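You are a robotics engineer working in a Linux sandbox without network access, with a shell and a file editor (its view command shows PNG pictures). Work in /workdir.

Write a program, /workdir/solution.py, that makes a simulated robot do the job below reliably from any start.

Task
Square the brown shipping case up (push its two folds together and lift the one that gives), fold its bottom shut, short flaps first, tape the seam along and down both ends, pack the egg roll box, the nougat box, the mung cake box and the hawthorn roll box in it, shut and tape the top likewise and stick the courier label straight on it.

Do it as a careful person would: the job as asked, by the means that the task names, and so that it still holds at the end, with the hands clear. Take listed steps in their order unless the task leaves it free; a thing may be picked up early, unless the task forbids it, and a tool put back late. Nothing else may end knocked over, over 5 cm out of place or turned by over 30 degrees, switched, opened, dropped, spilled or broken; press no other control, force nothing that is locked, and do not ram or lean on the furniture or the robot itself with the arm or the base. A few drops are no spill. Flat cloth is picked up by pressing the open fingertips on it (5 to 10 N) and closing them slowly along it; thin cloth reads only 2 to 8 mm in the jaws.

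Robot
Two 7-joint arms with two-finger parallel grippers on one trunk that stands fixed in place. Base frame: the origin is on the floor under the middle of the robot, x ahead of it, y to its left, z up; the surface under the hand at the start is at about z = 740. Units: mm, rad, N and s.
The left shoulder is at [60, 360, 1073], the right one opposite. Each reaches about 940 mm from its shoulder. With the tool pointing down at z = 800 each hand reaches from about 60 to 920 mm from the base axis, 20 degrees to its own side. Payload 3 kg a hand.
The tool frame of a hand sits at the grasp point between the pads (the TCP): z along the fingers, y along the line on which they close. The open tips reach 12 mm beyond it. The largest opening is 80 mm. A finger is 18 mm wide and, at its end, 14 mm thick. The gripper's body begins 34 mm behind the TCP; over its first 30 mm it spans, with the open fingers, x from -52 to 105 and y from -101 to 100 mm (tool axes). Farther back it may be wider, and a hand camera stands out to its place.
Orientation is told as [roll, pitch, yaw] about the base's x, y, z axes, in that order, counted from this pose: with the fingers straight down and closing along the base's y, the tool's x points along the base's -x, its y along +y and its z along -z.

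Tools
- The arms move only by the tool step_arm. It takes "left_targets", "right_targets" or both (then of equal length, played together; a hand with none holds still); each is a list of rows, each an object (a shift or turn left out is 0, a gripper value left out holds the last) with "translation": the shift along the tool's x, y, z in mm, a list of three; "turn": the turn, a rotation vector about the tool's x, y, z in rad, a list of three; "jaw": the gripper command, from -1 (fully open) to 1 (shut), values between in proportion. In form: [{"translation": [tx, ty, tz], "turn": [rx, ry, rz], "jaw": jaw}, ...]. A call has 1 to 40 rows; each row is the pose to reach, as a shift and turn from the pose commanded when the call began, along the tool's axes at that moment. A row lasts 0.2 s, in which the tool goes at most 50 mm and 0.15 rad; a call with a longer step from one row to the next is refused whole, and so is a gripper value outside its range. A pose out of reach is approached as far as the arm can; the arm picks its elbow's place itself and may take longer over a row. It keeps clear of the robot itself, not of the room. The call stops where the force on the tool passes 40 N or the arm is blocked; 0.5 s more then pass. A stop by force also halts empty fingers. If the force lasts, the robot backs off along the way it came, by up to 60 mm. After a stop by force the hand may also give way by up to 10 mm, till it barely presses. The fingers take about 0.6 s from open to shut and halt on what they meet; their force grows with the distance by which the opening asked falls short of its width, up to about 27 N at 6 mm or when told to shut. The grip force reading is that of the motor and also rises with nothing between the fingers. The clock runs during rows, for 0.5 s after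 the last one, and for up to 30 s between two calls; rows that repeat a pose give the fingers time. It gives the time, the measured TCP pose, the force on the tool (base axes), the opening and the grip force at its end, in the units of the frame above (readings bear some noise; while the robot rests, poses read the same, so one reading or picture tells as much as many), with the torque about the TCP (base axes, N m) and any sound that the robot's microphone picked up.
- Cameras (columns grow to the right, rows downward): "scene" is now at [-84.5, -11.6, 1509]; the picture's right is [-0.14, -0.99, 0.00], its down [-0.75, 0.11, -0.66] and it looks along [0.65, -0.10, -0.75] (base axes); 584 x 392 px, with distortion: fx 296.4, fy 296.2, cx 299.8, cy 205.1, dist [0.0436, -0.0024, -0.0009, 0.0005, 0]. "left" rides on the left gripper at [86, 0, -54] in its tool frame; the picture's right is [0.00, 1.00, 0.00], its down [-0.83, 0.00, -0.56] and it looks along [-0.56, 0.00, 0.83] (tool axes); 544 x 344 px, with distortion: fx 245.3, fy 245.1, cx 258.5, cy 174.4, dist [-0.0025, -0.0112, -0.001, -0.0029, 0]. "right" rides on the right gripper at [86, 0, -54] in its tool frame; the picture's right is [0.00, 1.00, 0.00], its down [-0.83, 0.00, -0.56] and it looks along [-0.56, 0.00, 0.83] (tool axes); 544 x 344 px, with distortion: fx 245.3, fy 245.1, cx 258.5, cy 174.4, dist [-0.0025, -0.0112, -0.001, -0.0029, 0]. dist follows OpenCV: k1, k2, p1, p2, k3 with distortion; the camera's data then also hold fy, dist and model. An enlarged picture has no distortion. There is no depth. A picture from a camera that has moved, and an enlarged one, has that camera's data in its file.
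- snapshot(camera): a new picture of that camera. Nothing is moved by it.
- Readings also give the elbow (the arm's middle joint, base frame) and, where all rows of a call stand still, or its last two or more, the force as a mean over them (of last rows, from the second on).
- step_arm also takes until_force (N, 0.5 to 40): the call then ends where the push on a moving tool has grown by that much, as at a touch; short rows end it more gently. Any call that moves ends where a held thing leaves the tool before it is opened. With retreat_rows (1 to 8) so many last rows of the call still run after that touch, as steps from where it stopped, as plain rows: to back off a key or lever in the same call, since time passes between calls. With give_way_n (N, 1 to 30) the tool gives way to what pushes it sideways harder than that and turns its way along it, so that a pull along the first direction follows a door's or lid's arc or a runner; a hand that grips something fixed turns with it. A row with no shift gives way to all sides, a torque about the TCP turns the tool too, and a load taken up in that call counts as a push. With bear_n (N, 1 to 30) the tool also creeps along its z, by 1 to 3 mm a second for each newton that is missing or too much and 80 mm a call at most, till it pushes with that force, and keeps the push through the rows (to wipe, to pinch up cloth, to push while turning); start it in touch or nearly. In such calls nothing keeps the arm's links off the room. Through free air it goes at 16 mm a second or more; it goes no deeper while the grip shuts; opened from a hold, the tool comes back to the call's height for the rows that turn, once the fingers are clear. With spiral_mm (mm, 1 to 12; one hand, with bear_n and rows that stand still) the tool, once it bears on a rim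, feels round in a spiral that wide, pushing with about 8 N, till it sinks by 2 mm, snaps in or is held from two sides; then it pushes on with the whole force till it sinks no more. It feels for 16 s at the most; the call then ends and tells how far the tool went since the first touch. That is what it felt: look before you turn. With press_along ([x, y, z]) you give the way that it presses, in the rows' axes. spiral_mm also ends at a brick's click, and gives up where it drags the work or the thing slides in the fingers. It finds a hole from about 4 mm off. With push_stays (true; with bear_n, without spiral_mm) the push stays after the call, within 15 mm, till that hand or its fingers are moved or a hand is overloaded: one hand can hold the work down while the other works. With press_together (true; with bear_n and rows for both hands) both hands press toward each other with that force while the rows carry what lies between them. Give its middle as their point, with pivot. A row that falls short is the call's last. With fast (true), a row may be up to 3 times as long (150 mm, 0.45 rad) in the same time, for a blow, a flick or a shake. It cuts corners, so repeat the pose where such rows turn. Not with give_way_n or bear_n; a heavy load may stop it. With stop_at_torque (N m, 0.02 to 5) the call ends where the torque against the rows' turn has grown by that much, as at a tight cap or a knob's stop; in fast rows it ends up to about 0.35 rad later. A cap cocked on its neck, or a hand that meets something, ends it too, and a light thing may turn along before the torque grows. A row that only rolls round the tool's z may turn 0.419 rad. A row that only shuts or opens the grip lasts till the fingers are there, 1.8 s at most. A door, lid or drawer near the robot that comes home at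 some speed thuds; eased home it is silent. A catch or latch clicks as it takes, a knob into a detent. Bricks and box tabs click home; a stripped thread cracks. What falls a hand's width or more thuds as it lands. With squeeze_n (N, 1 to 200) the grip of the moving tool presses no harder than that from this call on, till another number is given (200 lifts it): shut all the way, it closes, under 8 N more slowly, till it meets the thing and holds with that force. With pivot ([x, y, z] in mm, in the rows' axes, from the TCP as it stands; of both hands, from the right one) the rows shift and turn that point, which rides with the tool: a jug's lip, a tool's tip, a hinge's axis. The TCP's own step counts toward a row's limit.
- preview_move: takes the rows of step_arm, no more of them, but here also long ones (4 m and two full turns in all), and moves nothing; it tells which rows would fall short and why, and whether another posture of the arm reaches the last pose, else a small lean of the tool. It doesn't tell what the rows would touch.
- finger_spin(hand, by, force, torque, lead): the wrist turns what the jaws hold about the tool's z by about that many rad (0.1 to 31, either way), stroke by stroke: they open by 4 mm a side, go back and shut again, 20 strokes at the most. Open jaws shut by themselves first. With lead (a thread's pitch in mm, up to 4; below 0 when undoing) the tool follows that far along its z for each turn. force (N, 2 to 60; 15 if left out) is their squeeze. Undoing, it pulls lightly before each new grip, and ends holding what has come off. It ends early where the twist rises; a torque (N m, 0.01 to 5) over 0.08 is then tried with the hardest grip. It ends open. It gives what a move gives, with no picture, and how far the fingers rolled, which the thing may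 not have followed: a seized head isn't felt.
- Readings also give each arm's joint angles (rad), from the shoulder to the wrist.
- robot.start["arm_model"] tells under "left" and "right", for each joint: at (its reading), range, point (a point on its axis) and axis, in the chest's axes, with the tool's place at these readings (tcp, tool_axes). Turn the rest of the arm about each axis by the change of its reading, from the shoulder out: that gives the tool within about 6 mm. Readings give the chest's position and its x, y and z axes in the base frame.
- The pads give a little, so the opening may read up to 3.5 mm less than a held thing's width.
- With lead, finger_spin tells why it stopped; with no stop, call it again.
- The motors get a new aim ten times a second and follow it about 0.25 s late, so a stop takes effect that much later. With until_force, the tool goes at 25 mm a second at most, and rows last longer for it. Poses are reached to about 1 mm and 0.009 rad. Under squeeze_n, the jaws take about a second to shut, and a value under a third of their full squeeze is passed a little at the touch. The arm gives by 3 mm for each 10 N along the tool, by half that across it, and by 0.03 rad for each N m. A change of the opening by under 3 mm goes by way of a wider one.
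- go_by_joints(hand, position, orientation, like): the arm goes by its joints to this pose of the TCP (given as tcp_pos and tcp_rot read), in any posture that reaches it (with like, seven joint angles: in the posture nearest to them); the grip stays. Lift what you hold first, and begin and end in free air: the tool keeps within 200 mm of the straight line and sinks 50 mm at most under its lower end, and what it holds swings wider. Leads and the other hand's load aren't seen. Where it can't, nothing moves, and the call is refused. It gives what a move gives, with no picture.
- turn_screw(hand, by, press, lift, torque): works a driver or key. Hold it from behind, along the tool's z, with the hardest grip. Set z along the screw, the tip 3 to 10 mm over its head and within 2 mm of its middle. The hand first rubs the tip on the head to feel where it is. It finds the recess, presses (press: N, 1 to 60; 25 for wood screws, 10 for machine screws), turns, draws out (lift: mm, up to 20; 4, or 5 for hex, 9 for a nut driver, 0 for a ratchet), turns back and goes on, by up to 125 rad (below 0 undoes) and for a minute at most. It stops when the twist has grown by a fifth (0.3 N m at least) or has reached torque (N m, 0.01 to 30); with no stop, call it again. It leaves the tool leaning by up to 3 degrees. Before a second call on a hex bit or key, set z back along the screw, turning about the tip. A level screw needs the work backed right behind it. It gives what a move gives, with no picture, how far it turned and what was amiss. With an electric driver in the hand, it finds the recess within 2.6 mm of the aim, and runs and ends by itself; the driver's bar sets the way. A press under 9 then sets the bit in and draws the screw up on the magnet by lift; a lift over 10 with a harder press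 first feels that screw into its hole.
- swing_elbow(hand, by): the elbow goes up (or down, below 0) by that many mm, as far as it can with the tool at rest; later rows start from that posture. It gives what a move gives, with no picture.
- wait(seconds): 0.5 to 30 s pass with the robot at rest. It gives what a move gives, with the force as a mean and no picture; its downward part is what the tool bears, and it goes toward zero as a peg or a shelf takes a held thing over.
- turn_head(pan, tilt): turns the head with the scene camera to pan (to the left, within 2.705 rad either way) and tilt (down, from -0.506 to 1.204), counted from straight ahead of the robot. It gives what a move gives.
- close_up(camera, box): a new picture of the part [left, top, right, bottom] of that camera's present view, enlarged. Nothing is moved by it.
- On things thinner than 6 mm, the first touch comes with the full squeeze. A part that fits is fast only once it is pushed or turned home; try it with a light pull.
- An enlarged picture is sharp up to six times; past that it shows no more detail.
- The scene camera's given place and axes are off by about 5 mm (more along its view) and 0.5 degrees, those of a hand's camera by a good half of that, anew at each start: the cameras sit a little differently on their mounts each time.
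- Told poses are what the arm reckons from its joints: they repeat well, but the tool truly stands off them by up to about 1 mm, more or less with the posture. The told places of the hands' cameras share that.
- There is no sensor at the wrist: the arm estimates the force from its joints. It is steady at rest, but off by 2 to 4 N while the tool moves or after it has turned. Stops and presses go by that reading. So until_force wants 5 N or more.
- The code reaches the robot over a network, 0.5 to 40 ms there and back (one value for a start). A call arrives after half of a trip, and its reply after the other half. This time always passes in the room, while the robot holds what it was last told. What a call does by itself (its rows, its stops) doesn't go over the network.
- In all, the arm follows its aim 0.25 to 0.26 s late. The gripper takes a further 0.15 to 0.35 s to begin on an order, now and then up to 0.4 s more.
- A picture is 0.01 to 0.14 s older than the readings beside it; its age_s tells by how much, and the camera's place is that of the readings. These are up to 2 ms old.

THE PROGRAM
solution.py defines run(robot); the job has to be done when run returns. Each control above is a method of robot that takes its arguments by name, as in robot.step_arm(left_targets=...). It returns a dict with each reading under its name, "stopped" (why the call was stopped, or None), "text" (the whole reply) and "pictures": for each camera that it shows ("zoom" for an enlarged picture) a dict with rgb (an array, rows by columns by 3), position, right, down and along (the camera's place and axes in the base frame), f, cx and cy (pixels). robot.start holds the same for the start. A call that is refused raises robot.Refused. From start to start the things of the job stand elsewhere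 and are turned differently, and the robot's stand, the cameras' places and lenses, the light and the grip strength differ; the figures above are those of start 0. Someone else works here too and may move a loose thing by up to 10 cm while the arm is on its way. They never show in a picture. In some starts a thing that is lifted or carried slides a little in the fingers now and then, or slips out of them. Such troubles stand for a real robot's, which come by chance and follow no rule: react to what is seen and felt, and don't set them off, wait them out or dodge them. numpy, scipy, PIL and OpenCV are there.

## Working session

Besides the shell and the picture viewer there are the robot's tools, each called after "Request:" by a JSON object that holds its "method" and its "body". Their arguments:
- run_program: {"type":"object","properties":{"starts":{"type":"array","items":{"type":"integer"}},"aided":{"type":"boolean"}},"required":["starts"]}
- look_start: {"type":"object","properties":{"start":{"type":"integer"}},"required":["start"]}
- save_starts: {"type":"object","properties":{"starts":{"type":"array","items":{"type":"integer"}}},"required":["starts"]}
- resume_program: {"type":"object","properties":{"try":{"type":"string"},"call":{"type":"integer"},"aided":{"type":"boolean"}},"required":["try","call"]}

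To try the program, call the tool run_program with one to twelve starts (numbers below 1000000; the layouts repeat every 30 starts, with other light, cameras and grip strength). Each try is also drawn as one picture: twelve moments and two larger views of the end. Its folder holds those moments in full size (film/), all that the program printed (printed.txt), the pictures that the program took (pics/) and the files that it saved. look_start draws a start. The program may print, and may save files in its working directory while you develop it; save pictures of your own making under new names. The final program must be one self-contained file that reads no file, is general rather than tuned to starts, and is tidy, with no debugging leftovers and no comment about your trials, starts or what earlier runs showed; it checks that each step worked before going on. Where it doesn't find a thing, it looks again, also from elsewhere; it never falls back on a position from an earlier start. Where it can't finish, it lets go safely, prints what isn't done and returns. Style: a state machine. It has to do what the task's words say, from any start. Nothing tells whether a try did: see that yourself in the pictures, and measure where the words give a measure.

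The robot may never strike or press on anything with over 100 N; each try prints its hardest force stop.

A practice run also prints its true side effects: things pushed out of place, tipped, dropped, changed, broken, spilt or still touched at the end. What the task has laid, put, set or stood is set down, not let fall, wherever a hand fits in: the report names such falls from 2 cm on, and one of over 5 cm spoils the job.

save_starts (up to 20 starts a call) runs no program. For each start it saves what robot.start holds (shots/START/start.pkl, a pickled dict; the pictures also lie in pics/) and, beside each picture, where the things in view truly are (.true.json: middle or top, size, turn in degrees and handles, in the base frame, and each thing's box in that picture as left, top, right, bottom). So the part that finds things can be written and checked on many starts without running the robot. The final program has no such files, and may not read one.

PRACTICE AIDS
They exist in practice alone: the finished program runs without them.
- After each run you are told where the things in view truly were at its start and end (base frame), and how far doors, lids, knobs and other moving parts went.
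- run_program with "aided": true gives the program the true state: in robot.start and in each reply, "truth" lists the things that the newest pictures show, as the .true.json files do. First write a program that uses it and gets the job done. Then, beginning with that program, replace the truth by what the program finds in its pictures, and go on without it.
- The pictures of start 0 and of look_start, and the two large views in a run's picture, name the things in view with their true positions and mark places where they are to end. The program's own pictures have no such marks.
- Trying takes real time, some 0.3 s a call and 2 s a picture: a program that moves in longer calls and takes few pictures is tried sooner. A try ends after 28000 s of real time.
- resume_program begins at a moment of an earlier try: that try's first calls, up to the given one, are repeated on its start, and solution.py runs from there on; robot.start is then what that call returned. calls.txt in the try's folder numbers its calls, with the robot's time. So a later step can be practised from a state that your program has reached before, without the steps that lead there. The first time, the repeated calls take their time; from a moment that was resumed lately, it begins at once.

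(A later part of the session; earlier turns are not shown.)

```bash
cd /workdir && sed -n 1,380p src/e_job.py
```

```text
# ---------------------------------------------------------------- the job

class Job:
    """The state machine. Each state looks, does one step, checks it and returns the name of the next state."""

    # For each state: what it achieves, and the state to go on from after a setback.
    STATES = {
        "begin": ("taking the hands aside", "begin"),
        "clear_gun": ("laying the tape gun aside", "clear_gun"),
        "lay_out": ("laying the flat case out", "lay_out"),
        "square": ("squaring the case", "lay_out"),
        "stand": ("standing the case bottom up", "stand"),
        "shut_bottom": ("folding the bottom shut", "shut_bottom"),
        "tape_bottom": ("taping the bottom", "shut_bottom"),
        "turn_over": ("turning the case upright", "turn_over"),
        "open_top": ("opening the top", "open_top"),
        "pack": ("packing the boxes", "pack"),
        "shut_top": ("folding the top shut", "shut_top"),
        "tape_top": ("taping the top", "shut_top"),
        "label": ("sticking the label on", "label"),
        "return_gun": ("putting the tape gun back", "return_gun"),
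    }
    TRIES = 4

    def __init__(self, robot):
        self.arms = Arms(robot)
        self.eyes = Eyes(self.arms)
        self.setbacks = Counter()
        self.put_down = None  # how to be rid of what the hands hold
        self.gun_home = None
        self.first_hold = None  # how the gun's handle lay in the fingers when they shut on it
        self.after_gun = "lay_out"
        self.case = None
        self.packed = []

    def run(self, state="begin"):
        while state:
            try:
                state = getattr(self, state)()
            except Setback as setback:
                state = self.recover(state, setback)

    def recover(self, state, setback):
        """Frees the hands and tells the state to go on from."""
        doing, again = self.STATES[state]
        print(f"Setback while {doing}: {setback}.")
        self.let_go()
        self.setbacks[again] += 1
        if self.setbacks[again] < self.TRIES + 2 * (state == "pack"):
            if state.startswith("tape"):
                self.after_gun, again = again, "clear_gun"
            return again
        steps = list(self.STATES)
        left = [self.STATES[step][0] for step in steps[steps.index(state):]]
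        print("Not done:", ", ".join(left if state == "return_gun" else left[:-1]) + ".")
        return "return_gun" if self.gun_home and state != "return_gun" else None

    def let_go(self):
        """Sets down what is held, draws each hand back along its fingers and takes it aside."""
        arms = self.arms
        put_down, self.put_down = self.put_down, None
        if put_down:
            with suppress(Setback):
                put_down()
        for hand in reversed(HANDS):
            p, axes = arms.aim[hand]
            if p[2] < 1020:
                with suppress(Setback):
                    arms.move(step=15, **{hand: [(p - 25 * axes[:, 2], None), (p - 70 * axes[:, 2] + 60 * UP, None)]})
            try:
                arms.rest(hand)
            except Setback:
                with suppress(Setback):
                    arms.swing(hand, (arms.REST[hand][0], FINGERS_DOWN), arms.REST[hand][1])

    def begin(self):
        self.arms.call("turn_head", pan=-0.15, tilt=0.85)
        self.arms.rest(*HANDS)
        return "clear_gun"

    def close_in(self, hand, thing, hover, heights, look):
        """Lowers a hand towards a thing, looking at each height; tells where it lies, or None if it is no longer there."""
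        for height in heights:
            self.arms.travel(**{hand: hover(thing, height)})
            seen = look(thing)
            if not seen or height == heights[-1] and not seen.is_at(thing, 8, 6):
                return None
            thing = seen
        return thing

    # ------------------------------------------------------------ the gun

    def clear_gun(self):
        """Lays the gun aside, where the hands will not meet it."""
        gun = need(self.eyes.gun(), "the gun is not to be seen")
        self.gun_home = self.gun_home or gun
        if gun.face < 0 or not gun.is_at(GUN_SPOT, 25, 12):
            self.pick_gun()
            self.put_gun(GUN_SPOT)
        return self.after_gun

    def return_gun(self):
        self.pick_gun()
        self.put_gun(self.gun_home)
        need(need(self.eyes.gun(), "the gun is not to be seen").is_at(self.gun_home, 25, 12), "the gun is not in its place")
        return None

    def pick_gun(self):
        """Lifts the gun just off the table and tells where it lay."""
        arms = self.arms
        for _ in range(self.TRIES):
            gun = need(self.eyes.gun(), "the gun is not to be seen")
            if gun.face < 0 or abs(gun.angle) > 100:
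                self.right_gun(gun)
                continue
            arms.travel(right=gun_grip(gun, 220) + (60,))
            gun = self.close_in("right", gun, gun_grip, (130, 70), self.eyes.gun)
            if gun:
                arms.move(right=gun_grip(gun, 45))
                if not arms.move(right=gun_grip(gun), step=5, hold=1, feel=12) and 18 < arms.grip("right", 0) < 26:
                    self.first_hold = self.eyes.handle()
                    self.put_down = lambda: self.put_gun(gun)
                    arms.move(right=gun_grip(gun, 20), step=5)
                    return gun
                arms.grip("right", 60)
            arms.rest("right")
        raise Setback("the gun's handle is not in the fingers")

    def gun_slide(self):
        """How far the gun has turned and sunk in the fingers."""
        need(self.arms.gap("right") > 10, "the gun has slipped out of the fingers")
        now = self.eyes.handle()
        return np.zeros(2) if now is None or self.first_hold is None else np.clip(now - self.first_hold, -18, 18)

    def put_gun(self, place):
        arms = self.arms
        if arms.gap("right") > 10:
            height = max(arms.aim["right"][0][2] - TABLE - GUN_GRIP[2], 20)
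            arms.move(right=slid((at_height(arms.aim["right"][0], TABLE + GUN_GRIP[2] + height), arms.aim["right"][1]),
                                 self.gun_slide()), step=10)
            arms.travel(right=gun_grip(place, height), pace=0.5)
            slide = self.gun_slide()
            arms.move(right=slid(gun_grip(place, 20), slide), step=25)
            arms.move(right=slid(gun_grip(place), slide), step=4, hold=2, feel=15)
        self.put_down = None
        arms.grip("right", 60)
        arms.move(right=arms.shifted("right", 100 * UP))
        arms.rest("right")

    def right_gun(self, gun):
        """Lifts a fallen gun by the end of its handle, so that it hangs, and lays it down face up."""
        arms = self.arms
        length = GUN_NOSE - GUN_TAIL - 18

        def raised(place, camera, angle, pitch=0.0, above=0.0):
            """Pose on the end of the handle, which is raised about the gun's nose."""
            p = place.point(GUN_NOSE - length * cos(angle) + GUN_GRIP[2] * sin(angle), place.face * GUN_GRIP[1],
                            length * sin(angle) + GUN_GRIP[2] * cos(angle) + above)
            return p, tool_axes(leaning(-place.along, pitch), camera * place.along)

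        self.eyes.from_above("right", gun.point(-70), 0, 330)
        gun = need(self.eyes.gun(gun), "the gun is no longer where it was seen")
        camera = 1 if gun.along @ heading(165) > 0 else -1
        arms.travel(right=[raised(gun, camera, 0, above=above) + (60,) for above in (220, 45)])
        need(not arms.move(right=raised(gun, camera, 0), step=5, hold=1, feel=12), "the way to the gun's handle is not free")
        self.put_down = lambda: (arms.move(right=(at_height(arms.aim["right"][0], TABLE + 40), None), step=5, feel=10),
                                 arms.grip("right", 60))
        need(18 < arms.grip("right", 0) < 26, "the gun's handle is not in the fingers")
        arms.move(right=[raised(gun, camera, angle) for angle in range(10, 81, 10)] + [raised(gun, camera, 85, above=45)], step=12)
        camera *= gun.face
        place = Place([500, -520], 80, face=1) if camera > 0 else Place(GUN_SPOT.middle, GUN_SPOT.angle, face=1)
        arms.travel(right=raised(place, camera, 85, above=45), pace=0.4)
        arms.move(right=[raised(place, camera, 75, 40, 40)]
                  + [raised(place, camera, angle, min(40, angle - 20)) for angle in range(70, 19, -10)]
                  + [raised(place, camera, 10)], step=10, twist=3)
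        arms.move(right=raised(place, camera, 0), step=4, hold=2, feel=12)
        self.put_down = None
        arms.grip("right", 60)
        arms.move(right=arms.shifted("right", 100 * UP))
        arms.rest("right")

    # ------------------------------------------------------------ squaring

    def lay_out(self):
        """Brings the flat case to the middle of the table."""
        for _ in range(8):
            case = self.case = need(self.eyes.lying_case([2, 20, 45, 75] if self.setbacks["lay_out"] else [2]),
                                    "the flat case is not to be seen")
            blank = Place(case.point(75), case.angle)
            if case.slope > 8:
                return "square" if case.slope < 65 else "stand"
            if not blank.is_at(BLANK_SPOT, *((12, 3) if self.eyes.calibrated else (25, 8))):
                self.slide(blank)
            elif self.eyes.calibrated:
                return "square"
            else:
                self.eyes.calibrate(blank)
        raise Setback("the flat case does not stay where it is put")

    def slide(self, blank):
        arms = self.arms

        def over(place, height):
            return place.point(height=height), tool_axes(-UP, -place.across), 80

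        arms.travel(right=[over(blank, 220), over(blank, 40)], hold=2)
        if self.eyes.has_moved(self.case):
            arms.rest("right")
            return
        need(arms.move(right=over(blank, 16), step=2, feel=6), "the fingers did not meet the flat case")
        height = arms.aim["right"][0][2] - TABLE - 3
        arms.move(right=over(blank, height), step=2, hold=1)
        # Card turns under the fingers only while it slides, so the hand stirs as it turns.
        twist, shift = BLANK_SPOT.angle - blank.angle, BLANK_SPOT.middle - blank.middle
        loops = int(abs(twist) / 10 + 0.8)
        way = [Place(blank.middle + shift * k + 14 * (heading(360 * loops * k) - heading(0)), blank.angle + twist * k)
               for k in np.linspace(0, 1, 8 * loops + 2)]
        arms.move(right=[over(place, height) for place in way], step=14, hold=2)
        arms.move(right=over(BLANK_SPOT, 120), step=20)
        arms.rest("right")

    def square(self):
        """Opens the case and bends it past square, so that it stays open."""
        if self.case.slope <= 8:
            self.lift_fold(self.case, 8 + self.setbacks["lay_out"])
        self.bend_over(self.case, 9 if self.case.slope <= 8 else self.case.slope - 6)
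        self.arms.rest(*HANDS)
        need(need(self.eyes.lying_case([78]), "the case is not open").slope >= 65, "the case has sprung back")
        return "stand"

    def lift_fold(self, case, push):
        """Pushes the two folds together, each by push mm, and lifts the right one."""
        arms, right = self.arms, case.along

        def stop(angle, squeeze):
            tilt = np.interp(angle, [24, 45], [4, 21])
            axes = tool_axes(leaning(-right, tilt), right)
            height = 18 * sin(tilt) + np.interp(angle, [12, 24, 45], [2.4, 3.4, 4.0])
            return case.point(squeeze + np.interp(angle, [20, 45], [0, 3]) - FOLD, 0, height) - axes @ [8, 0, 12], axes

        def lift(angle, squeeze):
            axes = tool_axes(leaning(right, -5), -right)
            fold = case.point(HINGE, 0, CARD) + 150 * spoke(case, angle) + CARD * spoke(case, angle - 90)
            return fold - squeeze * right - axes @ [8, 0, np.interp(angle, [2, 30], [9, 4])], axes

        def squeezing(steps, step):
            arms.move(left=[stop(a, s) for a, s in steps], right=[lift(a, s) for a, s in steps], hold=2, step=step)

        beside = {"left": stop(2, -10), "right": lift(2, -10)}
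        arms.travel(**{hand: [(p + 200 * UP, axes, 40), (p + 60 * UP, axes)] for hand, (p, axes) in beside.items()})
        need(not self.eyes.has_moved(case), "the case has moved")
        arms.move(**beside, step=20, hold=2)
        squeezing([(2, 3)] + [(angle, push) for angle in (2, 4, 6, 8, 11)], 3)
        squeezing([(15, 5), (20, 3), (25, 2), (30, 1)], 5)
        if (arms.force("right") - arms.force("left")) @ right / 2 > 18:
            squeezing([(20, 1), (10, 3), (2, 2), (2, -10)], 5)
            raise Setback("the fold did not give")
        squeezing([(35, 1), (40, 1), (45, 1)], 5)
        back = [(40, 1), (30, 0), (20, 0), (15, -4), (15, -15)]
        arms.move(left=[stop(a, 0) for a, _ in back], right=[lift(a, s) for a, s in back], step=8, hold=2)
        arms.move(left=arms.shifted("left", 25 * UP - 4 * right), right=arms.shifted("right", 60 * UP, 80))

    def bend_over(self, case, first):
        """Leads the lifted fold up and over from the slope first, while the left hand braces the other end."""
        arms, right = self.arms, case.along
        # The case is let slide to the right meanwhile, which makes room for the left wrist.
        slide = np.clip(case.middle[1] + 272, 0, 60)

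        def shift(angle):
            return np.interp(angle, [max(20, first), 85], [0, slide])

        def brace(angle, press, give=0.0):
            axes = tool_axes(leaning(-right, np.interp(angle, [20, 90], [6, 58])), right)
            wall = case.point(shift(angle) + give - FOLD, 0, CARD) + 22 * spoke(case, angle)
            return wall + (CARD - press) * spoke(case, angle + 90) - axes @ [8, 0, 12], axes, 40

        def cradle(angle, squeeze, lower):
            axes = tool_axes(-spoke(case, 83), -case.across)
            fold = case.point(HINGE + shift(angle) + np.interp(angle, [0, 90, 180], [0, CARD, 0]), 0, CARD) + 150 * spoke(case, angle)
            p = fold - (squeeze + 0.5) * right - (4.7 + lower) * UP - axes @ [0, -40, 12]
            upright = tool_axes(-spoke(case, np.interp(angle, [100, 125], [83, 91])), -case.across)
            return p + (axes - upright) @ [0, 47, 12], upright, 80

        # The inner finger presses the top wall down a little, which brings the fold to the outer finger's pad.
        p, axes, _ = cradle(first, -12, 5)
        if case.slope > 8:
            arms.travel(left=(brace(first, -20)[0] + 170 * UP - 60 * right, *brace(first, -20)[1:]), right=(p + 170 * UP, axes, 80))
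        arms.move(right=[(p + 70 * UP, axes), (p + 25 * UP, axes)], left=[brace(first, -20), brace(first, -10)])
        arms.move(right=(p, axes), left=brace(first, 2.5), step=6, hold=1)
        steps = [(first, 3), (first + 5, 4), (first + 11, 3)] + [(a, 1) for a in range(25, 91, 5) if a > first + 13]
        arms.move(left=[brace(a, 3, np.interp(a, [9, 20, 60], [0, 2, 0])) for a, _ in steps],
                  right=[cradle(a, s, np.interp(a, [65, 85], [5, 7])) for a, s in steps], step=6, twist=3.5, hold=2)
        arms.move(left=[arms.shifted("left", z * UP - d * right) for d, z in ((4, 0), (8, 0), (14, 0), (30, 8), (70, 150))], step=20)
        arms.move(right=[cradle(a, 0, 7 if a <= 120 else 5) for a in (*range(95, 131, 5), 133)], step=6, twist=3.5, hold=2)
        arms.move(right=[cradle(a, 0, np.interp(a, [100, 160], [-4, 4])) for a in range(130, 99, -5)], step=6, twist=3.5, hold=2)
        arms.move(right=[arms.shifted("right", 30 * right + 30 * UP), arms.shifted("right", 100 * right + 60 * UP)], step=10)

    # ------------------------------------------------------------ carrying the case between both hands

    def clamp(self, poses):
        """Closes both hands on the case's ends."""
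        arms = self.arms
        along = unit(poses["right"][0] - poses["left"][0])
        idle = arms.force("right") - arms.force("left")
        arms.move(**poses, step=4, hold=3)
        need((arms.force("right") - arms.force("left") - idle) @ along / 2 > 5, "the case is not between the hands")
        self.put_down = self.lower_case

    def lower_case(self):
        arms = self.arms
        drop = min(arms.aim[hand][0][2] for hand in HANDS) - TABLE - 85
        arms.move(**{hand: arms.shifted(hand, -max(drop, 0) * UP) for hand in HANDS}, step=5, feel=8)

    def release(self, place, *steps):
        """Takes both hands off the case's ends and away."""
        arms = self.arms
        self.put_down = None
        arms.move(**both(steps), step=10)
        arms.move(left=arms.shifted("left", 110 * UP - 30 * place.along),
                  right=arms.shifted("right", 70 * UP + 120 * place.across + 20 * place.along))
        arms.rest(*HANDS)

    def reach_ends(self, case, poses, go):
        """Brings both hands to poses beside the standing case's ends."""
        (left, *left_rest), (right, *right_rest) = poses["left"], poses["right"]
        go(left=[(left + 170 * UP - 40 * case.along, *left_rest), poses["left"]],
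           right=[(right + 90 * UP + 130 * case.across + 25 * case.along, *right_rest), poses["right"]])

    def stand(self):
        """Stands the lying case bottom up."""
        arms = self.arms
        if self.setbacks["stand"] and self.eyes.standing_case(RIM_BOTTOM_UP, [OPEN], CASE_SPOT):
            return "shut_bottom"
        tube = need(self.eyes.lying_case([78, 60]), "the lying case is not to be seen")
        start = tube.point(75 * cos(tube.slope), 0, 78)
        low, high, end = start + 30 * UP, np.array([440, -200, 910.0]), CASE_SPOT.point(height=126)

        def poses(middle, angle, roll, half=108):
            grip = turn(heading(angle), -roll) @ (35 * UP - 28 * heading(angle + 90))
            return clamp_poses(middle + grip, angle, roll - 45, 22, half)

        wide = 120 + 75 * abs(cos(tube.slope))
        arms.travel(**both([poses(start + 150 * UP, tube.angle, 0, wide + 35), poses(start, tube.angle, 0, wide)]))
        self.clamp(poses(start, tube.angle, 0))
        arms.move(**both([poses(low, tube.angle, 0)]
                         + [poses(low + (high - low) * min(1, roll / 45), -90, roll) for roll in range(15, 91, 15)]
                         + [poses(end + 20 * UP, CASE_SPOT.angle, 90)]), step=20, twist=6)
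        arms.move(**poses(end, CASE_SPOT.angle, 90), step=6, hold=2)
        self.release(CASE_SPOT, *(poses(end, CASE_SPOT.angle, 90, half) for half in (118, 140)))
        need(self.eyes.standing_case(RIM_BOTTOM_UP, [OPEN], CASE_SPOT), "the case does not stand")
        return "shut_bottom"

    def turn_over(self):
        """Turns the case from bottom up to upright."""
        arms = self.arms
        if self.setbacks["turn_over"] and self.eyes.upright_case(CASE_SPOT):
            return "open_top"
        case = self.case_at(CASE_SPOT, RIM_BOTTOM_UP, [SHUT])
        start, high, end = case.point(height=91), np.array([480, -160, 920.0]), CASE_SPOT.point(height=84.5)

        def poses(point, angle, roll, half=109):
            return clamp_poses(point, angle, roll, np.interp(roll, [-180, -135, -90, -45, 0], [-45, -30, 0, 20, 25]), half)

        self.reach_ends(case, poses(start, case.angle, -180, 135), arms.travel)
        self.clamp(poses(start, case.angle, -180))
        arms.move(**both([poses(start + 30 * UP, case.angle, -180)] + [poses(high, -100, roll) for roll in range(-165, 1, 15)]
                         + [poses(end + 40 * UP, CASE_SPOT.angle, 0), poses(end + 6 * UP, CASE_SPOT.angle, 0)]),
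                  step=15, twist=5.5)
        arms.move(**poses(end, CASE_SPOT.angle, 0), step=3, hold=2)
        self.release(CASE_SPOT, poses(end, CASE_SPOT.angle, 0, 118), poses(end + 10 * UP, CASE_SPOT.angle, 0, 140))
        need(self.eyes.upright_case(CASE_SPOT), "the case does not stand upright")
        return "open_top"

    def case_at(self, spot, rim, flaps):
        """Finds the standing case and carries it to a spot unless it is there."""
        for _ in range(3):
            case = need(self.eyes.standing_case(rim, flaps, spot), "the case is not to be seen as it should be")
            if case.is_at(spot, 13, 4.5):
```

```bash
cd /workdir && sed -n 380,730p src/e_job.py
```

```text
            if case.is_at(spot, 13, 4.5):
                return case
            self.carry(case, spot)
        raise Setback("the case does not stay where it is put")

    def carry(self, case, spot):
        arms = self.arms
        height, aside, roll = (86, 0, 0) if case.rim == RIM_UPRIGHT else (154, 35, 45)
        wide = 135 + FLAP * sin(max(0, -min(case.flaps[2:])))

        def poses(place, lift, half=109):
            return clamp_poses(place.point(0, aside, height + lift), place.angle, roll, 25, half)

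        self.reach_ends(case, poses(case, 0, wide), arms.move)
        self.clamp(poses(case, 0))
        arms.move(**both([poses(case, 8), poses(spot, 8)]), step=10, twist=3)
        arms.move(**poses(spot, -1), step=3, hold=2)
        self.release(spot, poses(spot, 0, 118), poses(spot, 10, wide + 5))

    # ------------------------------------------------------------ flaps

    def open_top(self):
        """Spreads the four top flaps, to let a hand in."""
        case = self.case_at(CASE_SPOT, RIM_UPRIGHT, [OPEN, (-44, -44, 0, 0), SPREAD] if self.setbacks["open_top"] else [OPEN])
        if max(case.flaps[:2]) > -36:
            self.spread_long_flaps(case, 90)
        self.spread_short_flaps(case)
        flaps = need(self.eyes.standing_case(RIM_UPRIGHT, [SPREAD], case), "the flaps are not spread").flaps
        need(max(flaps - SPREAD) < 10, "the flaps are not spread")
        return "pack"

    def spread_long_flaps(self, case, angle):
        """Bends both long flaps outward at once, so that the case is not pushed away."""
        arms = self.arms
        arms.travel(**{hand: [(case.point(0, SIDE[hand] * 170, case.rim + 190), *spread_long(case, hand, 0)[1:]),
                              spread_long(case, hand, 0, 10, 70)] for hand in HANDS})
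        arms.move(**{hand: [spread_long(case, hand, 0, 10)] + [spread_long(case, hand, -a) for a in np.linspace(0, angle, 10)]
                     for hand in HANDS}, step=8, hold=2)
        arms.move(**{hand: [spread_long(case, hand, -angle * share) for share in (0.8, 0.55, 0.35)]
                     + [spread_long(case, hand, -angle * 0.35, above=90)] for hand in HANDS}, step=15)

    def spread_short_flaps(self, case):
        arms = self.arms
        arms.travel(**{hand: [(case.point(SIDE[hand] * 100, SIDE[hand] * 110, case.rim + 150), None),
                              at_short(case, hand, 0, -1, 10, 60)] for hand in HANDS})
        arms.move(**{hand: [at_short(case, hand, 0, -1, 10)] + [at_short(case, hand, -a, -1) for a in range(0, 66, 13)]
                     for hand in HANDS}, step=8, hold=2)
        arms.move(**{hand: [at_short(case, hand, -a, -1) for a in (45, 30, 18)] + [at_short(case, hand, -18, -1, above=70)]
                     for hand in HANDS}, step=15)
        arms.move(right=arms.shifted("right", 120 * case.across + 30 * UP))
        arms.rest(*HANDS)

    def shut_bottom(self):
        self.shut(RIM_BOTTOM_UP, OPEN, self.setbacks["shut_bottom"])
        return "tape_bottom"

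    def shut_top(self):
        self.shut(RIM_UPRIGHT, SPREAD, self.setbacks["shut_top"])
        return "tape_top"

    def shut(self, rim, untouched, again):
        """Folds the short flaps, then the long ones, and leaves the left hand holding all of them down."""
        out = min(untouched[0], -33)
        half_done = [(out, out, *untouched[2:]), (out, out, 54, 54), (-10, out, 54, 54), (50, out, 65, 65), (50, 50, 65, 65), SHUT]
        case = self.case_at(CASE_SPOT, rim, [untouched] + (half_done if again else []))
        far, near, right, left = case.flaps
        if far < 25:
            if max(far, near) > -22:
                self.spread_long_flaps(case, 65)
                far, near = min(far, -34), min(near, -34)
            self.fold_short_flaps(case, min(right, left, 30) - 2, 120 if rim == RIM_BOTTOM_UP else 110)
            self.hold_short_flaps(case)
        self.fold_long_flaps(case, min(far, 35), min(near, 35), far < 25)
        self.case = need(self.eyes.held_case(case), "the flaps are not down")

    def fold_short_flaps(self, case, first, last):
        arms = self.arms
        arms.travel(**{hand: [(case.point(SIDE[hand] * 150, SIDE[hand] * 60, case.rim + 170), at_short(case, hand, 0, 1)[1]),
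                              at_short(case, hand, first, 1, 14, 60)] for hand in HANDS})
        arms.move(**{hand: [at_short(case, hand, first, 1, 10)] + [at_short(case, hand, a, 1) for a in np.linspace(first, last, 13)]
                     for hand in HANDS}, step=9, hold=2)
        arms.move(**{hand: [at_short(case, hand, a, 1) for a in (105, 90, 75, 60, 45)] + [at_short(case, hand, 45, 1, above=70)]
                     for hand in HANDS}, step=15)
        arms.move(right=arms.shifted("right", 120 * case.across + 20 * UP))

    def hold_short_flaps(self, case):
        """The flaps spring back too far for one hand to span them, so the right hand brings its flap down first."""
        arms = self.arms

        def on_own_flap(angle, above=0.0):
            return hold_top(case, "right", 55 * cos(angle) - SHORT_FLAP_DROP + above, HALF_LONG - 55 * sin(angle) - 14, 50, gap=0)

        def on_both_flaps(angle, above=0.0):
            return hold_top(case, "left", 60 * cos(angle) - SHORT_FLAP_DROP + above, 60 * sin(angle) - 58, -58, tilt=0)

        self.elbow_out(case, left=(case.point(-20, -130, case.rim + 150), *on_both_flaps(50)[1:]))
        arms.travel(right=[on_own_flap(45, 90), on_own_flap(45, 15)])
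        arms.move(right=[on_own_flap(angle) for angle in (45, 60, 75, 94)], step=8, hold=1)
        arms.travel(left=[on_both_flaps(45, 60), on_both_flaps(45, 12)])
        arms.move(left=[on_both_flaps(angle) for angle in (45, 60, 75, 95)], step=6, hold=2)

    def elbow_out(self, case, **other):
        """Gives the right arm the posture in which it works on the far side of the case."""
        aside = [520, -420, 1090], tool_axes(-UP, case.across)
        self.arms.travel(right=aside, **other)
        need(self.arms.swing("right", aside, [-1.0, 0.5, 1.2, 2.2, -0.5, 1.2, -2.0]), "the right elbow does not go out")

    def fold_long_flaps(self, case, far, near, holding):
        """The right hand folds the far flap, the left one the near flap, and then turns to hold both."""
        arms = self.arms
        if holding:
            arms.move(right=arms.shifted("right", 110 * UP + 6 * case.across), step=25)
        else:
            self.elbow_out(case, left=(case.point(45, -170, case.rim + 170), fold_long(case, "left", near)[1]))
        arms.move(right=[fold_long(case, "right", far, 15, 70), fold_long(case, "right", far, 10)], step=25)
        arms.move(right=[fold_long(case, "right", a) for a in np.linspace(far, 88, 12)] + [fold_long(case, "right", 90, -4)],
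                  step=8, hold=2)
        need(np.linalg.norm(arms.force("right")) < 20, "the far flap does not go down")
        rise = [arms.shifted("left", 115 * UP - 28 * case.across, 80)] if holding else []
        arms.move(left=rise + [fold_long(case, "left", near, 15, 70), fold_long(case, "left", near, 10)], step=25)
        arms.move(left=[fold_long(case, "left", a) for a in np.linspace(near, 88, 12)], step=8)
        arms.move(left=[hold_top(case, "left", 0, 47 * cos(yaw) - 2, 47 * sin(yaw) - 21, yaw) for yaw in (0, 13, 26)], twist=4)
        arms.move(left=arms.shifted("left", -4 * UP), step=2, hold=2)
        arms.move(right=[arms.shifted("right", 30 * UP + 20 * case.across), arms.shifted("right", 120 * UP + 130 * case.across)],
                  step=20)
        arms.rest("right")

    # ------------------------------------------------------------ taping

    def tape_bottom(self):
        self.tape(self.case)
        return "turn_over"

    def tape_top(self):
        self.tape(self.case)
        return "label"

    def tape(self, case):
        """Fetches the gun, lays the tape, puts the gun down again and looks at the seam."""
        arms = self.arms
        gun = self.pick_gun()
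        level = tool_axes(-UP, -case.across)
        halfway = [620, -300, 1080], level
        waiting = gun_pose(case, -165, 1100 - TABLE - case.rim - ROLLER_REACH, 0)

        def take_back():
            if arms.gap("right") < 10:
                return
            arms.move(right=(at_height(arms.aim["right"][0], max(arms.aim["right"][0][2], 1090)), None), step=15)
            self.left_off(case)
            arms.travel(right=[gun_pose(case, 0, 80, 0), waiting, (None, level), halfway, gun_grip(GUN_SPOT, 250)], pace=0.6)
            self.put_gun(GUN_SPOT)

        arms.move(right=gun_grip(gun, 250), step=20)
        for p in (halfway[0], [560, -400, 1090], [520, -450, 1070]):
            arms.travel(right=(p, level), pace=0.6)
            if arms.swing("right", (p, level), [-1.24, 0.87, 1.71, 1.93, -0.87, 1.44, 1.22]):
                break
        else:
            raise Setback("the right arm finds no way to put its elbow out")
        self.put_down = take_back
        arms.travel(right=[halfway, (waiting[0], None), waiting], pace=0.6)
        self.lay_tape(case, self.gun_slide())
        take_back()
        case = need(self.eyes.standing_case(case.rim, [SHUT], case), "the flaps have not stayed shut")
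        need(self.eyes.seam_is_taped(case), "the tape does not cover the seam")
        for hand in HANDS:
            need(self.eyes.end_is_taped(case, hand), f"the tape does not run down the {hand} end")

    def left_off(self, case):
        arms = self.arms
        if arms.aim["left"][0][2] < 1020:
            arms.move(left=[arms.shifted("left", 60 * UP), arms.shifted("left", 100 * UP - 120 * case.across)], step=20)
            arms.rest("left")

    def lay_tape(self, case, slide):
        """Runs the gun up one end, along the seam and down the other end, feeling for each face, and cuts the tape."""
        arms = self.arms
        reach = ROLLER_REACH

        def roll(*places, step=5):
            """Takes the roller through places and tells the upward force and the torque on the gun at the last one."""
            arms.move(right=[slid(gun_pose(case, *place, reach), slide) for place in places], step=step, twist=4.5, hold=3)
            return arms.force("right")[2], arms.torque("right") @ case.across

        def hold(height):
            return hold_top(case, "left", height, 10, -62, tilt=32)

        roll((-155, -TAPE_LEG, 6), (-137, -TAPE_LEG, 6), step=20)
        arms.sounds.clear()
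        for wall in np.arange(-130, -106, 1.5):
            roll((wall, -TAPE_LEG, 6))
            if "rip" in arms.sounds:
                arms.sounds.clear()
                roll((wall + 3, -TAPE_LEG, 6), (wall + 3, -2, 6), step=2)
                break
        if "rip" not in arms.sounds:
            roll((-155, -TAPE_LEG / 2, 6))
            raise Setback("the tape did not take")
        edge = wall + 7
        free, _ = roll((wall + 2, 8, 6), (wall + 4, 15, 8), (edge + 6, 18, 10), (edge + 14, 17, 10), step=4)
        for top in np.arange(15, -2, -1.0):
            if roll((edge + 14, top, 10))[0] > free + 8:
                break
        reach += top - 10
        roll((-45, 10, 10))
        # The tape now holds the flaps down; the left hand makes way for the gun and steadies the case.
        arms.move(left=[arms.shifted("left", 18 * UP), hold(15), hold(4)], step=15)
        arms.move(left=hold(-4), step=2, hold=3)
        end = edge + 223
        roll((end - 5, 10, 10))
        _, free = roll((end + 3, 10, 10), (end + 14, 9, 10), (end + 19, 4, 20), (end + 20, 0, 58), (end + 20, -14, 58), step=8)
        gap = arms.gap("right")
        for wall in np.arange(end + 16, end - 4, -1.5):
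            # A weak grip is pried open before the torque has grown.
            if roll((wall, -14, 58))[1] < free - 0.45 or arms.gap("right") > gap + 0.25:
                break
        roll((wall, -TAPE_LEG, 58), step=4)
        arms.sounds.clear()
        for lean in (50, 44, 38, 32, 26, 20):
            roll((wall + 2 + max(0, 41 - lean) * 0.45, -TAPE_LEG, lean))
            if "snap" in arms.sounds:
                break
        cut = "snap" in arms.sounds
        roll((160, -40, lean), (170, 40, 26), step=20)
        need(cut, "the tape was not cut")

    # ------------------------------------------------------------ packing

    def pack(self):
        """Packs the next box."""
        arms = self.arms
        case = self.case_at(CASE_SPOT, RIM_UPRIGHT, [SPREAD])
        name = next(name for name in BOXES if name not in self.packed)
        height, along, lean, beneath = BOXES[name]
        tip = turn(case.across, lean)
        axes = tip @ tool_axes(leaning(case.across, 15), -case.across)
        overhead = case.point(along, 0, 250), axes

        fallen_in = False
        if self.setbacks["pack"]:
            arms.travel(left=overhead + (62,))
            fallen_in = self.eyes.is_packed(name, case)
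            arms.rest("left")
        if not fallen_in:
            box = self.pick_box(name)
            middle = case.point(along, 0, 10 + beneath + box.height / 2 * cos(lean) + box.width / 2 * abs(sin(lean)))
            p = middle + tip @ UP * (box.height / 2 - 2)
            arms.travel(left=(at_height(p, 990), axes))
            arms.move(left=(p + 60 * UP, axes), step=20)
            arms.move(left=(p, axes), step=5, hold=2, feel=10)
            need(arms.gap("left") > 20, f"the {name} has slipped out")
            need(arms.aim["left"][0][2] < p[2] + 20, f"the {name} does not go in")
            self.put_down = None
            arms.grip("left", box.width + 8)
            arms.move(left=[(p + 50 * UP, axes), (at_height(p, 990), axes)], step=15)
            need(self.eyes.is_packed(name, case), f"the {name} is not to be seen in the case")
            arms.rest("left")
        self.packed.append(name)
        return "pack" if len(self.packed) < len(BOXES) else "shut_top"

    def pick_box(self, name):
        """Lifts a box and tells how it lay. One that lies too far for the usual grip is first set down nearer."""
        arms = self.arms

        def grip(place, above=0.0):
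            return box_grip(place, above, fingers)

        def put(place):
            if arms.gap("left") > 20:
                arms.travel(left=[(at_height(arms.aim["left"][0], 980), None), grip(place, 200), grip(place, 30)])
                arms.move(left=grip(place, -2), step=4, feel=8)
            self.put_down = None
            arms.grip("left", 62)
            arms.move(left=arms.shifted("left", 80 * UP))

        for _ in range(self.TRIES + 1):
            box = need(self.eyes.box(name), f"the {name} is not to be seen")
            fingers = stretched_fingers(box)
            arms.travel(left=grip(box, 200) + (62,))
            box = self.close_in("left", box, grip, (110, 50), lambda near: self.eyes.box(name, near))
            if box:
                arms.move(left=grip(box, 25))
                if not arms.move(left=grip(box), step=5, hold=1, feel=10) and abs(arms.grip("left", 0) - box.width) < 6:
                    self.put_down = lambda: put(box)
                    arms.move(left=[grip(box, 20), grip(box, 200)], step=25)
                    if fingers is None:
                        return box
                    put(Place(BOX_SPOT.middle, box.angle, foot=0, height=box.height))
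                arms.grip("left", 62)
            arms.rest("left")
        raise Setback(f"the {name} is not in the fingers")

    # ------------------------------------------------------------ the label

    def label(self):
        """Takes the case away from the feeder, lays the label along its far flap and presses it on."""
        case = self.case_at(LABEL_SPOT, RIM_UPRIGHT, [SHUT])
        if not (self.setbacks["label"] and self.eyes.stuck_label(case)):
            self.pick_label()
            self.lay_label(self.eyes.standing_case(RIM_UPRIGHT, [SHUT], case, hands_free=False) or case)
        label = need(self.eyes.stuck_label(case), "the label is not on the case")
        self.press_label(label, case.rim + CARD / 2)
        label = need(self.eyes.stuck_label(case), "the label has not stayed on the case")
        case = need(self.eyes.standing_case(RIM_UPRIGHT, [SHUT], case), "the case is not to be seen")
        if abs(wrap(label.angle - case.angle, 180)) > 5:
            print("Not done: the label is on the case, but not straight.")
        return "return_gun"

    def pick_label(self):
        """Bends the label's free end up with the lower pad, shuts on it and peels the label off its feeder."""
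        arms = self.arms
        label = need(self.eyes.label(), "the label is not to be seen")
        self.eyes.from_above("right", label.middle, label.angle, 290, 130)
        label = need(self.eyes.label(label), "the label is no longer where it was seen")
        label = need(self.close_in("right", label, lambda at, back: label_grip(at, 0, 46, -back, 8), (90, 35), self.eyes.label),
                     "the label is no longer where it was seen")
        arms.move(right=label_grip(label, 0, 46, -15, 8))
        arms.move(right=label_grip(label, 0, 46, 14, 5), step=6, hold=1)
        arms.move(right=[label_grip(label, bend, 46) for bend in range(0, 61, 15)]
                  + [label_grip(label, 60, gap) for gap in (38, 30, 22, 14, 7, 0)], step=4, hold=5)
        arms.move(right=[arms.shifted("right", 25 * UP), arms.shifted("right", 140 * UP)], step=8)

    def lay_label(self, case):
        """Sets the label's hanging end on the flap, lowers the rest about it and draws the fingers off."""
        arms = self.arms
        arms.travel(right=[label_over(case, 62, 70), label_over(case, 62, 12)])
        arms.move(right=[label_over(case, slope, 1) for slope in (62, 52, 42, 32, 22, 12, 2)], step=4, hold=2)
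        arms.grip("right", 10)
        arms.move(right=[label_over(case, 2, 2, 12), label_over(case, 2, 3, 38)], step=3)
        arms.move(right=label_over(case, 2, 60, 60), step=15)
        arms.rest("right")

    def press_label(self, label, top):
        """Dabs each third of the label, first down its middle, then along its edges."""
        arms = self.arms

        def dab(along, height, gap):
            return label.point(along, 0, top + 12 + height), tool_axes(-UP, label.along), gap

        arms.travel(right=[dab(-30, 120, 0), dab(-30, 40, 0)])
        for gap, places in ((0, (-30, 0, 30)), (26, (30, 0, -30))):
            arms.move(right=dab(places[0], 6, gap), step=15, hold=4)
            arms.move(right=[dab(along, height, gap) for along in places for height in (6, 3, 1.5, 0, -1.5, -3, -4, -4, -4, 6)],
                      step=15)
        arms.move(right=dab(-30, 80, 26))
        arms.rest("right")


def run(robot):
    Job(robot).run()
```

```bash
cd /workdir && cat src/c2_eyes.py src/d_moves.py
```

```text
# ---------------------------------------------------------------- eyes

class Eyes:
    """Finds the things of the job by fitting their outlines to pictures."""

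    def __init__(self, arms):
        self.arms = arms
        self.mounts = {camera: np.zeros(6) for camera in ("scene", *HANDS)}
        self.calibrated = False
        self.overview = None

    def snapshot(self, camera):
        return View(self.arms.robot.snapshot(camera=camera)["pictures"][camera], self.mounts[camera])

    def close_up(self, point, width):
        """The part of the head's view that is about width mm wide around a point."""
        whole = self.overview = self.overview or self.snapshot("scene")
        half = np.minimum(np.array([1 / 2, 1 / 3]) * width * whole.picture["f"] / whole.depth(point), whole.size / 2 - 1)
        centre = np.clip(whole.project(point), half, whole.size - 1 - half)
        reply = self.arms.robot.close_up(camera="scene", box=[int(v) for v in (*(centre - half), *(centre + half))])
        return View(reply["pictures"]["zoom"], self.mounts["scene"])

    def from_above(self, hand, point, towards, height, distance=170):
        """Takes a hand's camera to a height over the table, short of a point and looking towards it."""
        way = heading(towards)
        self.arms.travel(**{hand: (at_height(point, TABLE + height - 54) - (distance - 86) * way, tool_axes(-UP, -way), 80)})
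        return self.snapshot(hand)

    def lookouts(self, hand, point, width, bearings):
        """Views of a part of the table: the head's, and for as long as more are wanted, a hand's from several sides."""
        yield self.close_up(point, width)
        for towards in bearings:
            view = self.from_above(hand, point, towards, 430)
            self.arms.rest(hand)
            yield view

    @staticmethod
    def find(views, colour, model, starts, spread, reach, step, turns, enough):
        """The best fit from several starts in the first view that shows enough of the outline, or None."""
        for view in views:
            fits = [fit([view], colour, model, search(view, colour, model, start, reach, step, turns), spread, 1.4 * step)
                    for start in starts]
            values, share = max(fits, key=lambda result: result[1])
            if share >= enough:
                return values
        return None

    def calibrate(self, blank):
        """Learns how the three cameras truly sit from their views of the flat case."""
        views = [self.close_up(blank.middle, 750)]
        for hand, bearings in (("right", (0, 170)), ("left", (-20,))):
            views += [self.from_above(hand, blank.middle, towards, 360) for towards in bearings]
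            self.arms.rest(hand)
        _, share = fit(views, "card", tube_shape, [*blank.point(-75)[:2], blank.angle, 2], [40, 40, 15, 0.1], 25,
                       list(self.mounts.values()))
        self.calibrated = share > 0.7
        if not self.calibrated:
            for mount in self.mounts.values():
                mount[:] = 0

    # ------------------------------------------------------------ the case

    def lying_case(self, slopes):
        """The flat or opened case, by the middle of the wall that it lies on, or None."""
        values = self.find(self.lookouts("right", np.array([490, -200, TABLE + 40]), 950, (0, 50)), "card", tube_shape,
                           [[490, -130, -90, slope] for slope in slopes], [40, 40, 15, 0.1 if slopes == [2] else 12],
                           (220, 260), 15, range(-72, 73, 8), 0.75)
        return None if values is None else Place(values[:2], values[2], slope=values[3])

    def has_moved(self, case):
        """Whether the head sees card beyond the outline of the flat case."""
        view = self.close_up(case.point(75), 750)
        solids = tube_shape([*case.middle[:2], case.angle, 2])
        weights, normals = view.outline(solids, 5)
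        points = weights @ np.vstack(solids)
        beyond = view.project(points) + normals * 10 * view.picture["f"] / view.depth(points)[:, None]
        return np.mean(view.sample(COLOURS["card"](view), beyond) > 0.6) > 0.1

    def standing_case(self, rim, flaps, near, hands_free=True):
        """The standing case with its flaps at about one of the given sets of angles, or None."""
        point = near.point(height=rim / 2 + 20)
        views = self.lookouts("right", point, 750, (75, 30) if hands_free else ())
        values = self.find(views, "card", lambda v: case_shape(v, rim),
                           [[*near.middle[:2], near.angle, 0, 0, *angles] for angles in flaps],
                           [40, 40, 15, 2, 3] + [10] * 4, 135, 12, range(-40, 41, 8), 0.72)
        return None if values is None else Place(values[:2], values[2], rim=rim, flaps=values[5:])

    def held_case(self, case):
        """The case whose flaps the left hand holds down, seen past that hand by the right one, or None."""
        views = (self.from_above("right", CASE_SPOT.middle, towards, case.rim + 240, 270) for towards in (85, 100))
        values = self.find(views, "card", lambda v: case_shape(v, case.rim), [[*case.middle[:2], case.angle, 0, 0, *SHUT]],
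                           [15, 15, 6, 2, 3] + [0.5] * 4, 16, 8, (-6, -3, 0, 3, 6), 0.5)
        self.arms.rest("right")
        return None if values is None else Place(values[:2], values[2], rim=case.rim, flaps=np.array(SHUT))

    def upright_case(self, near):
        """The open, upright case, or None. Bottom up it would have the same outline, but show its tape."""
        case = self.standing_case(RIM_UPRIGHT, [OPEN], near)
        return None if not case or self.seam_is_taped(Place(case.middle, case.angle, rim=RIM_BOTTOM_UP), ()) else case

    @staticmethod
    def shows_tape(view, line, across):
        """Whether the card is redder to both sides of a line of points, all along it, than farther out."""
        def redness(offsets):
            return view.sample(view.red, view.project(line[:, None] + np.outer(offsets, across))).mean(axis=1)

        bare = redness((-58, -50, 50, 58))
        return min(np.mean(redness(side * np.array([4, 6, 8])) > bare + 0.04) for side in (-1, 1)) >= 0.75

    def seam_is_taped(self, case, bearings=(60, 100)):
        seam = np.array([case.point(along, 0, case.rim + CARD / 2) for along in range(-95, 96, 10)])
        return any(self.shows_tape(view, seam, case.across)
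                   for view in self.lookouts("right", case.point(height=case.rim), 500, bearings))

    def end_is_taped(self, case, hand):
        """Whether tape runs down the end of the case that is on a hand's side."""
        leg = np.array([case.point(SIDE[hand] * HALF_LONG, 0, case.rim - depth) for depth in range(9, 34, 3)])
        view = self.from_above(hand, leg[0], 90 * SIDE[hand] - 15, case.rim + 150, 165)
        self.arms.rest(hand)
        return self.shows_tape(view, leg, case.across)

    # ------------------------------------------------------------ the gun, the boxes and the label

    def gun(self, near=None):
        """The gun, face up (1) or down (-1); with near, as the right hand sees it from where it is."""
        def shape(face):
            return lambda values: gun_shape(values, face)

        if near:
            values = self.find([self.snapshot("right")], "gun", shape(near.face), [[*near.middle[:2], near.angle]],
                               [30, 30, 15], 48, 8, range(-18, 19, 6), 0.6)
            return None if values is None else Place(values[:2], values[2], face=near.face)
        for centre, bearings in (([520, -520], (0, -25)), ([520, -80], (30, 60))):
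            for view in self.lookouts("right", at_height(centre, TABLE), 800, bearings):
                for face in (1, -1):
                    values = self.find([view], "gun", shape(face), [[*centre, 0]], [30, 30, 15], 280, 10,
                                       range(-175, 180, 7), 0.75)
                    if values is not None:
                        return Place(values[:2], wrap(values[2]), face=face)
        return None

    def handle(self):
        """The slope of the held gun's handle against the tool's x axis and its place on the z axis, or None."""
        picture = self.arms.robot.snapshot(camera="right")["pictures"]["right"]
        logs = np.log(cv2.GaussianBlur(picture["rgb"].astype(np.float32), (0, 0), 1) + 8)
        rows, middle = np.arange(30, 250, 4), int(picture["cx"])
        redness = (2 * logs[..., 0] - logs[..., 1] - logs[..., 1:].max(axis=2))[rows]
        typical = np.median(redness[:, middle - 20:middle + 20], axis=1, keepdims=True)
        if np.median(typical) < 0.8:
            return None
        red = redness > 0.6 * typical
        widths = np.cumprod(red[:, middle:], axis=1).sum(axis=1) + np.cumprod(red[:, middle - 1::-1], axis=1).sum(axis=1)
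        line = theilslopes(widths, rows, method="joint")
        ends = rows[[0, -1]]
        rays = picture["along"] + np.outer((ends - picture["cy"]) / picture["f"], picture["down"])
        points = picture["position"] + rays * (21.2 * picture["f"] / (line.slope * ends + line.intercept))[:, None]
        p, axes = self.arms.pose("right")
        x, _, z = ((points - p) @ axes).T
        slope, height = np.polyfit(x, z, 1)
        return np.array([np.degrees(np.arctan(slope)), height])

    def box(self, name, near=None):
        """A box that lies flat or on its side; with near, as the left hand sees it from where it is."""
        height = BOXES[name][0]
        sizes, spread = [(48, height), (height, 48)], [20, 20, 15, 2.5, 0.3, 0.3]
        if near:
            values = self.find([self.snapshot("left")], name, box_shape,
                               [[*near.middle[:2], near.angle, 7, *size] for size in sizes], spread,
                               42, 6, range(-20, 21, 10), 0.6)
        else:
            for centre, bearings in (([570, 190], (0, -30)), ([520, -100], (-20,))):
                values = self.find(self.lookouts("left", at_height(centre, TABLE), 800, bearings), name, box_shape,
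                                   [[*centre, 0, 7, *size] for size in sizes], spread, 300, 10, range(0, 180, 15), 0.62)
                if values is not None:
                    break
        return None if values is None else Place(values[:2], values[2], foot=values[3], width=values[4], height=values[5])

    def is_packed(self, name, case):
        """Whether the left hand, from above the case, sees the box's colour within the walls."""
        view = self.snapshot("left")
        grid = np.array([[case.point(a, b, 50) for a in range(-104, 105, 4)] for b in range(-68, 69, 4)])
        return (view.sample(COLOURS[name](view), view.project(grid)) > 0.5).sum() * 4 * 4 > 700

    def label(self, near=None):
        """The label on its feeder, pointing away from its free end; with near, as the right hand sees it."""
        if near:
            values = self.find([self.snapshot("right")], "label", label_shape, [[*near.middle[:2], near.angle, FEEDER_TOP]],
                               [20, 20, 15, 0.5], 36, 6, range(-20, 21, 10), 0.7)
        else:
            values = self.find(self.lookouts("right", np.array([730, -90, TABLE + FEEDER_TOP]), 750, (20, 50)), "label",
                               label_shape, [[730, -90, 0, FEEDER_TOP]], [20, 20, 15, 0.5], (210, 240), 10,
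                               range(-60, 61, 15), 0.85)
        return None if values is None else Place(values[:2], values[2])

    def stuck_label(self, case):
        """The label on top of the case, or None."""
        top = case.rim + CARD / 2
        values = self.find(self.lookouts("right", case.point(0, 38, top), 450, (30, 80)), "stuck label", label_shape,
                           [[*case.point(0, 20)[:2], case.angle, top]], [20, 20, 15, 0.5], 70, 7, range(-90, 90, 12), 0.7)
        return None if values is None else Place(values[:2], values[2])


# ---------------------------------------------------------------- hand poses

def spoke(case, angle):
    """Direction in the lying case's cross-section, at an angle up from its long axis."""
    return case.along * cos(angle) + UP * sin(angle)


def clamp_poses(point, angle, roll, tilt, half):
    """Both hands' poses with the fingertips on the case's ends, half mm to either side of point.

    The cameras are rolled from straight up towards the far side, the wrists tilted towards the cameras."""
    along = heading(angle)
    camera = UP * cos(roll) + np.cross(UP, along) * sin(roll)
    corner = 8 * np.sign(tilt)
    poses = {}
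    for hand in HANDS:
        inward = -SIDE[hand] * along
        axes = tool_axes(inward * cos(tilt) - camera * sin(tilt), camera)
        poses[hand] = point - inward * half + corner * camera - axes @ [corner, 0, 12], axes, 30
    return poses


def both(steps):
    """Turns a list of pairs of poses into a path for each hand."""
    return {hand: [step[hand] for step in steps] for hand in HANDS}


def against_flap(hinge, out, angle, radius, axes, outline, clear=0.0, face=1):
    """TCP at which a finger just touches a flap, the first point of its outline being radius mm from the hinge.

    The flap's angle counts inward from upright; face is 1 for its outer face and -1 for its inner one."""
    along = UP * cos(angle) - out * sin(angle)
    normal = face * (out * cos(angle) + UP * sin(angle))
    points = np.vstack([np.linspace(p, q, 20) for p, q in zip(outline, outline[1:])]) @ axes.T
    offsets = points - points[0]
    depth = (offsets @ normal)[offsets @ along + radius <= FLAP].min()
    return hinge + along * radius + normal * (CARD / 2 + clear - depth) - points[0]


def spread_long(case, hand, angle, clear=0.0, above=0.0):
    """Pose with the fingertips on the inner face of the hand's long flap."""
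    out = SIDE[hand] * case.across
    axes = tool_axes(leaning(out, np.interp(angle, [-20, 0], [12, 16])), out)
    hinge = case.point(height=case.rim) + out * HALF_SHORT
    return against_flap(hinge, out, angle, 52, axes, [[8, 0, 12], [-8, 0, 12]], clear, -1) + above * UP, axes, 40


def fold_long(case, hand, angle, clear=0.0, above=0.0):
    """Pose with the fingertips on the outer face of the hand's long flap."""
    shift, gap, tilt, radius = (45, 80, 25, 70) if hand == "left" else (-50, 40, 30, 58)
    out = SIDE[hand] * case.across
    axes = tool_axes(leaning(out, np.interp(angle, [-35, -8, 22], [0, 0.6 * tilt, tilt])), out)
    hinge = case.point(shift, height=case.rim) + out * HALF_SHORT
    outline = [[-8, 0, 12], [8, 0, 12], [-8, 0, 12], [-9, 0, 10], [-9, 0, -34]]
    p = against_flap(hinge, out, angle, np.interp(angle, [30, 80], [63, radius]), axes, outline, clear)
    return p + above * UP, axes, gap


def at_short(case, hand, angle, face, clear=0.0, above=0.0):
    """Pose with the inner finger on the hand's short flap."""
    out = SIDE[hand] * case.along
    axes = tool_axes(leaning(out, np.interp(angle, [0, 60], [0, 16])), SIDE[hand] * case.across)
    gap = 50 if face < 0 else np.interp(angle, [0, 60], [20, 80])
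    pad, back = gap / 2, gap / 2 + 13
    outline = np.array([[0, pad, 12], [0, back, 12]] if face < 0 else
                       [[0, back, 12], [0, pad, 12], [0, back, 12], [0, back + 1, 0], [0, back + 12, -34]])
    outline[:, 1] *= np.sign(axes[:, 1] @ -out)
    hinge = case.point(height=case.rim - SHORT_FLAP_DROP) + out * HALF_LONG
    p = against_flap(hinge, out, angle, np.interp(angle, [-20, 0], [56, 50]), axes, outline, clear, face)
    return p + above * UP, axes, gap


def hold_top(case, hand, height, along, across, yaw=0.0, tilt=25.0, gap=80):
    """Pose of a hand that leans to its own side, the middle between its fingertips at a place over the shut flaps."""
    out = turn(UP, yaw) @ case.across * SIDE[hand]
    axes = tool_axes(leaning(out, tilt), out)
    return case.point(along, across, case.rim + CARD / 2 + height) - axes @ [8, 0, 12], axes, gap


def gun_pose(case, along, height, lean, reach=ROLLER_REACH):
    """Pose of the right hand with the gun's roller over the seam and its handle leaning ahead."""
    handle = UP * cos(lean) + case.along * sin(lean)
    behind = UP * sin(lean) - case.along * cos(lean)
    roller = case.point(along, 0, case.rim + CARD / 2 + height)
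    return roller + reach * handle + ROLLER_LEAD * behind, tool_axes(-case.across, handle)


def gun_grip(gun, above=0.0):
    return gun.point(*GUN_GRIP) + above * UP, tool_axes(-UP, -gun.along)


def slid(pose, slide):
    """The pose in which the hand holds a thing as it would in the given one, had the thing not slid in the fingers."""
    axes = pose[1] @ turn([0, 1, 0], slide[0])
    return pose[0] - slide[1] * axes[:, 2], axes


def box_grip(box, above=0.0, fingers=None):
    """Pose of the left hand on a box. It leans as it must in the case, unless the fingers' direction is given."""
    camera = heading(wrap(box.angle - 100, 180) + 100)
    return (box.point(height=np.clip(box.foot, 0, 8) + box.height - 2 + above),
            tool_axes(leaning(-camera, 15) if fingers is None else fingers, camera))


def stretched_fingers(box):
    """The direction in which the left hand's fingers reach a box that is too far for the usual grip, else None."""
    p, axes = box_grip(box)
    away = at_height(p - SHOULDER["left"], 0)
    if np.linalg.norm(away - at_height(210 * axes[:, 2], 0)) > 775:
        return leaning(-unit(away), np.clip((np.linalg.norm(away) - 765) / 3.6, 0, 18))
    return None


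def label_grip(label, bend, gap, depth=14.0, clear=0.0):
    """Pose with the lower pad under the label's free end, which is bent up and lies depth mm within the fingers."""
    axes = tool_axes(leaning(-label.along, 30), -label.across)
    normal = label.along * sin(60) + UP * cos(60)
    end = label.point(-15 - 30 * cos(bend), 0, FEEDER_TOP + 33 * sin(bend))
    return end + axes[:, 2] * (depth - 12) + normal * (gap / 2 - clear), axes, gap


def label_over(case, slope, above=0.0, back=0.0):
    """Pose in which the held label rises at a slope from the place of its free end on the far flap."""
    axes = tool_axes(leaning(case.along, 28), case.across)
    free_end = case.point(back - LABEL_LENGTH / 2, 38, case.rim + CARD / 2 + above)
    return free_end + 59.5 * (case.along * cos(slope) + UP * sin(slope)) - 27 * axes[:, 2], axes
```

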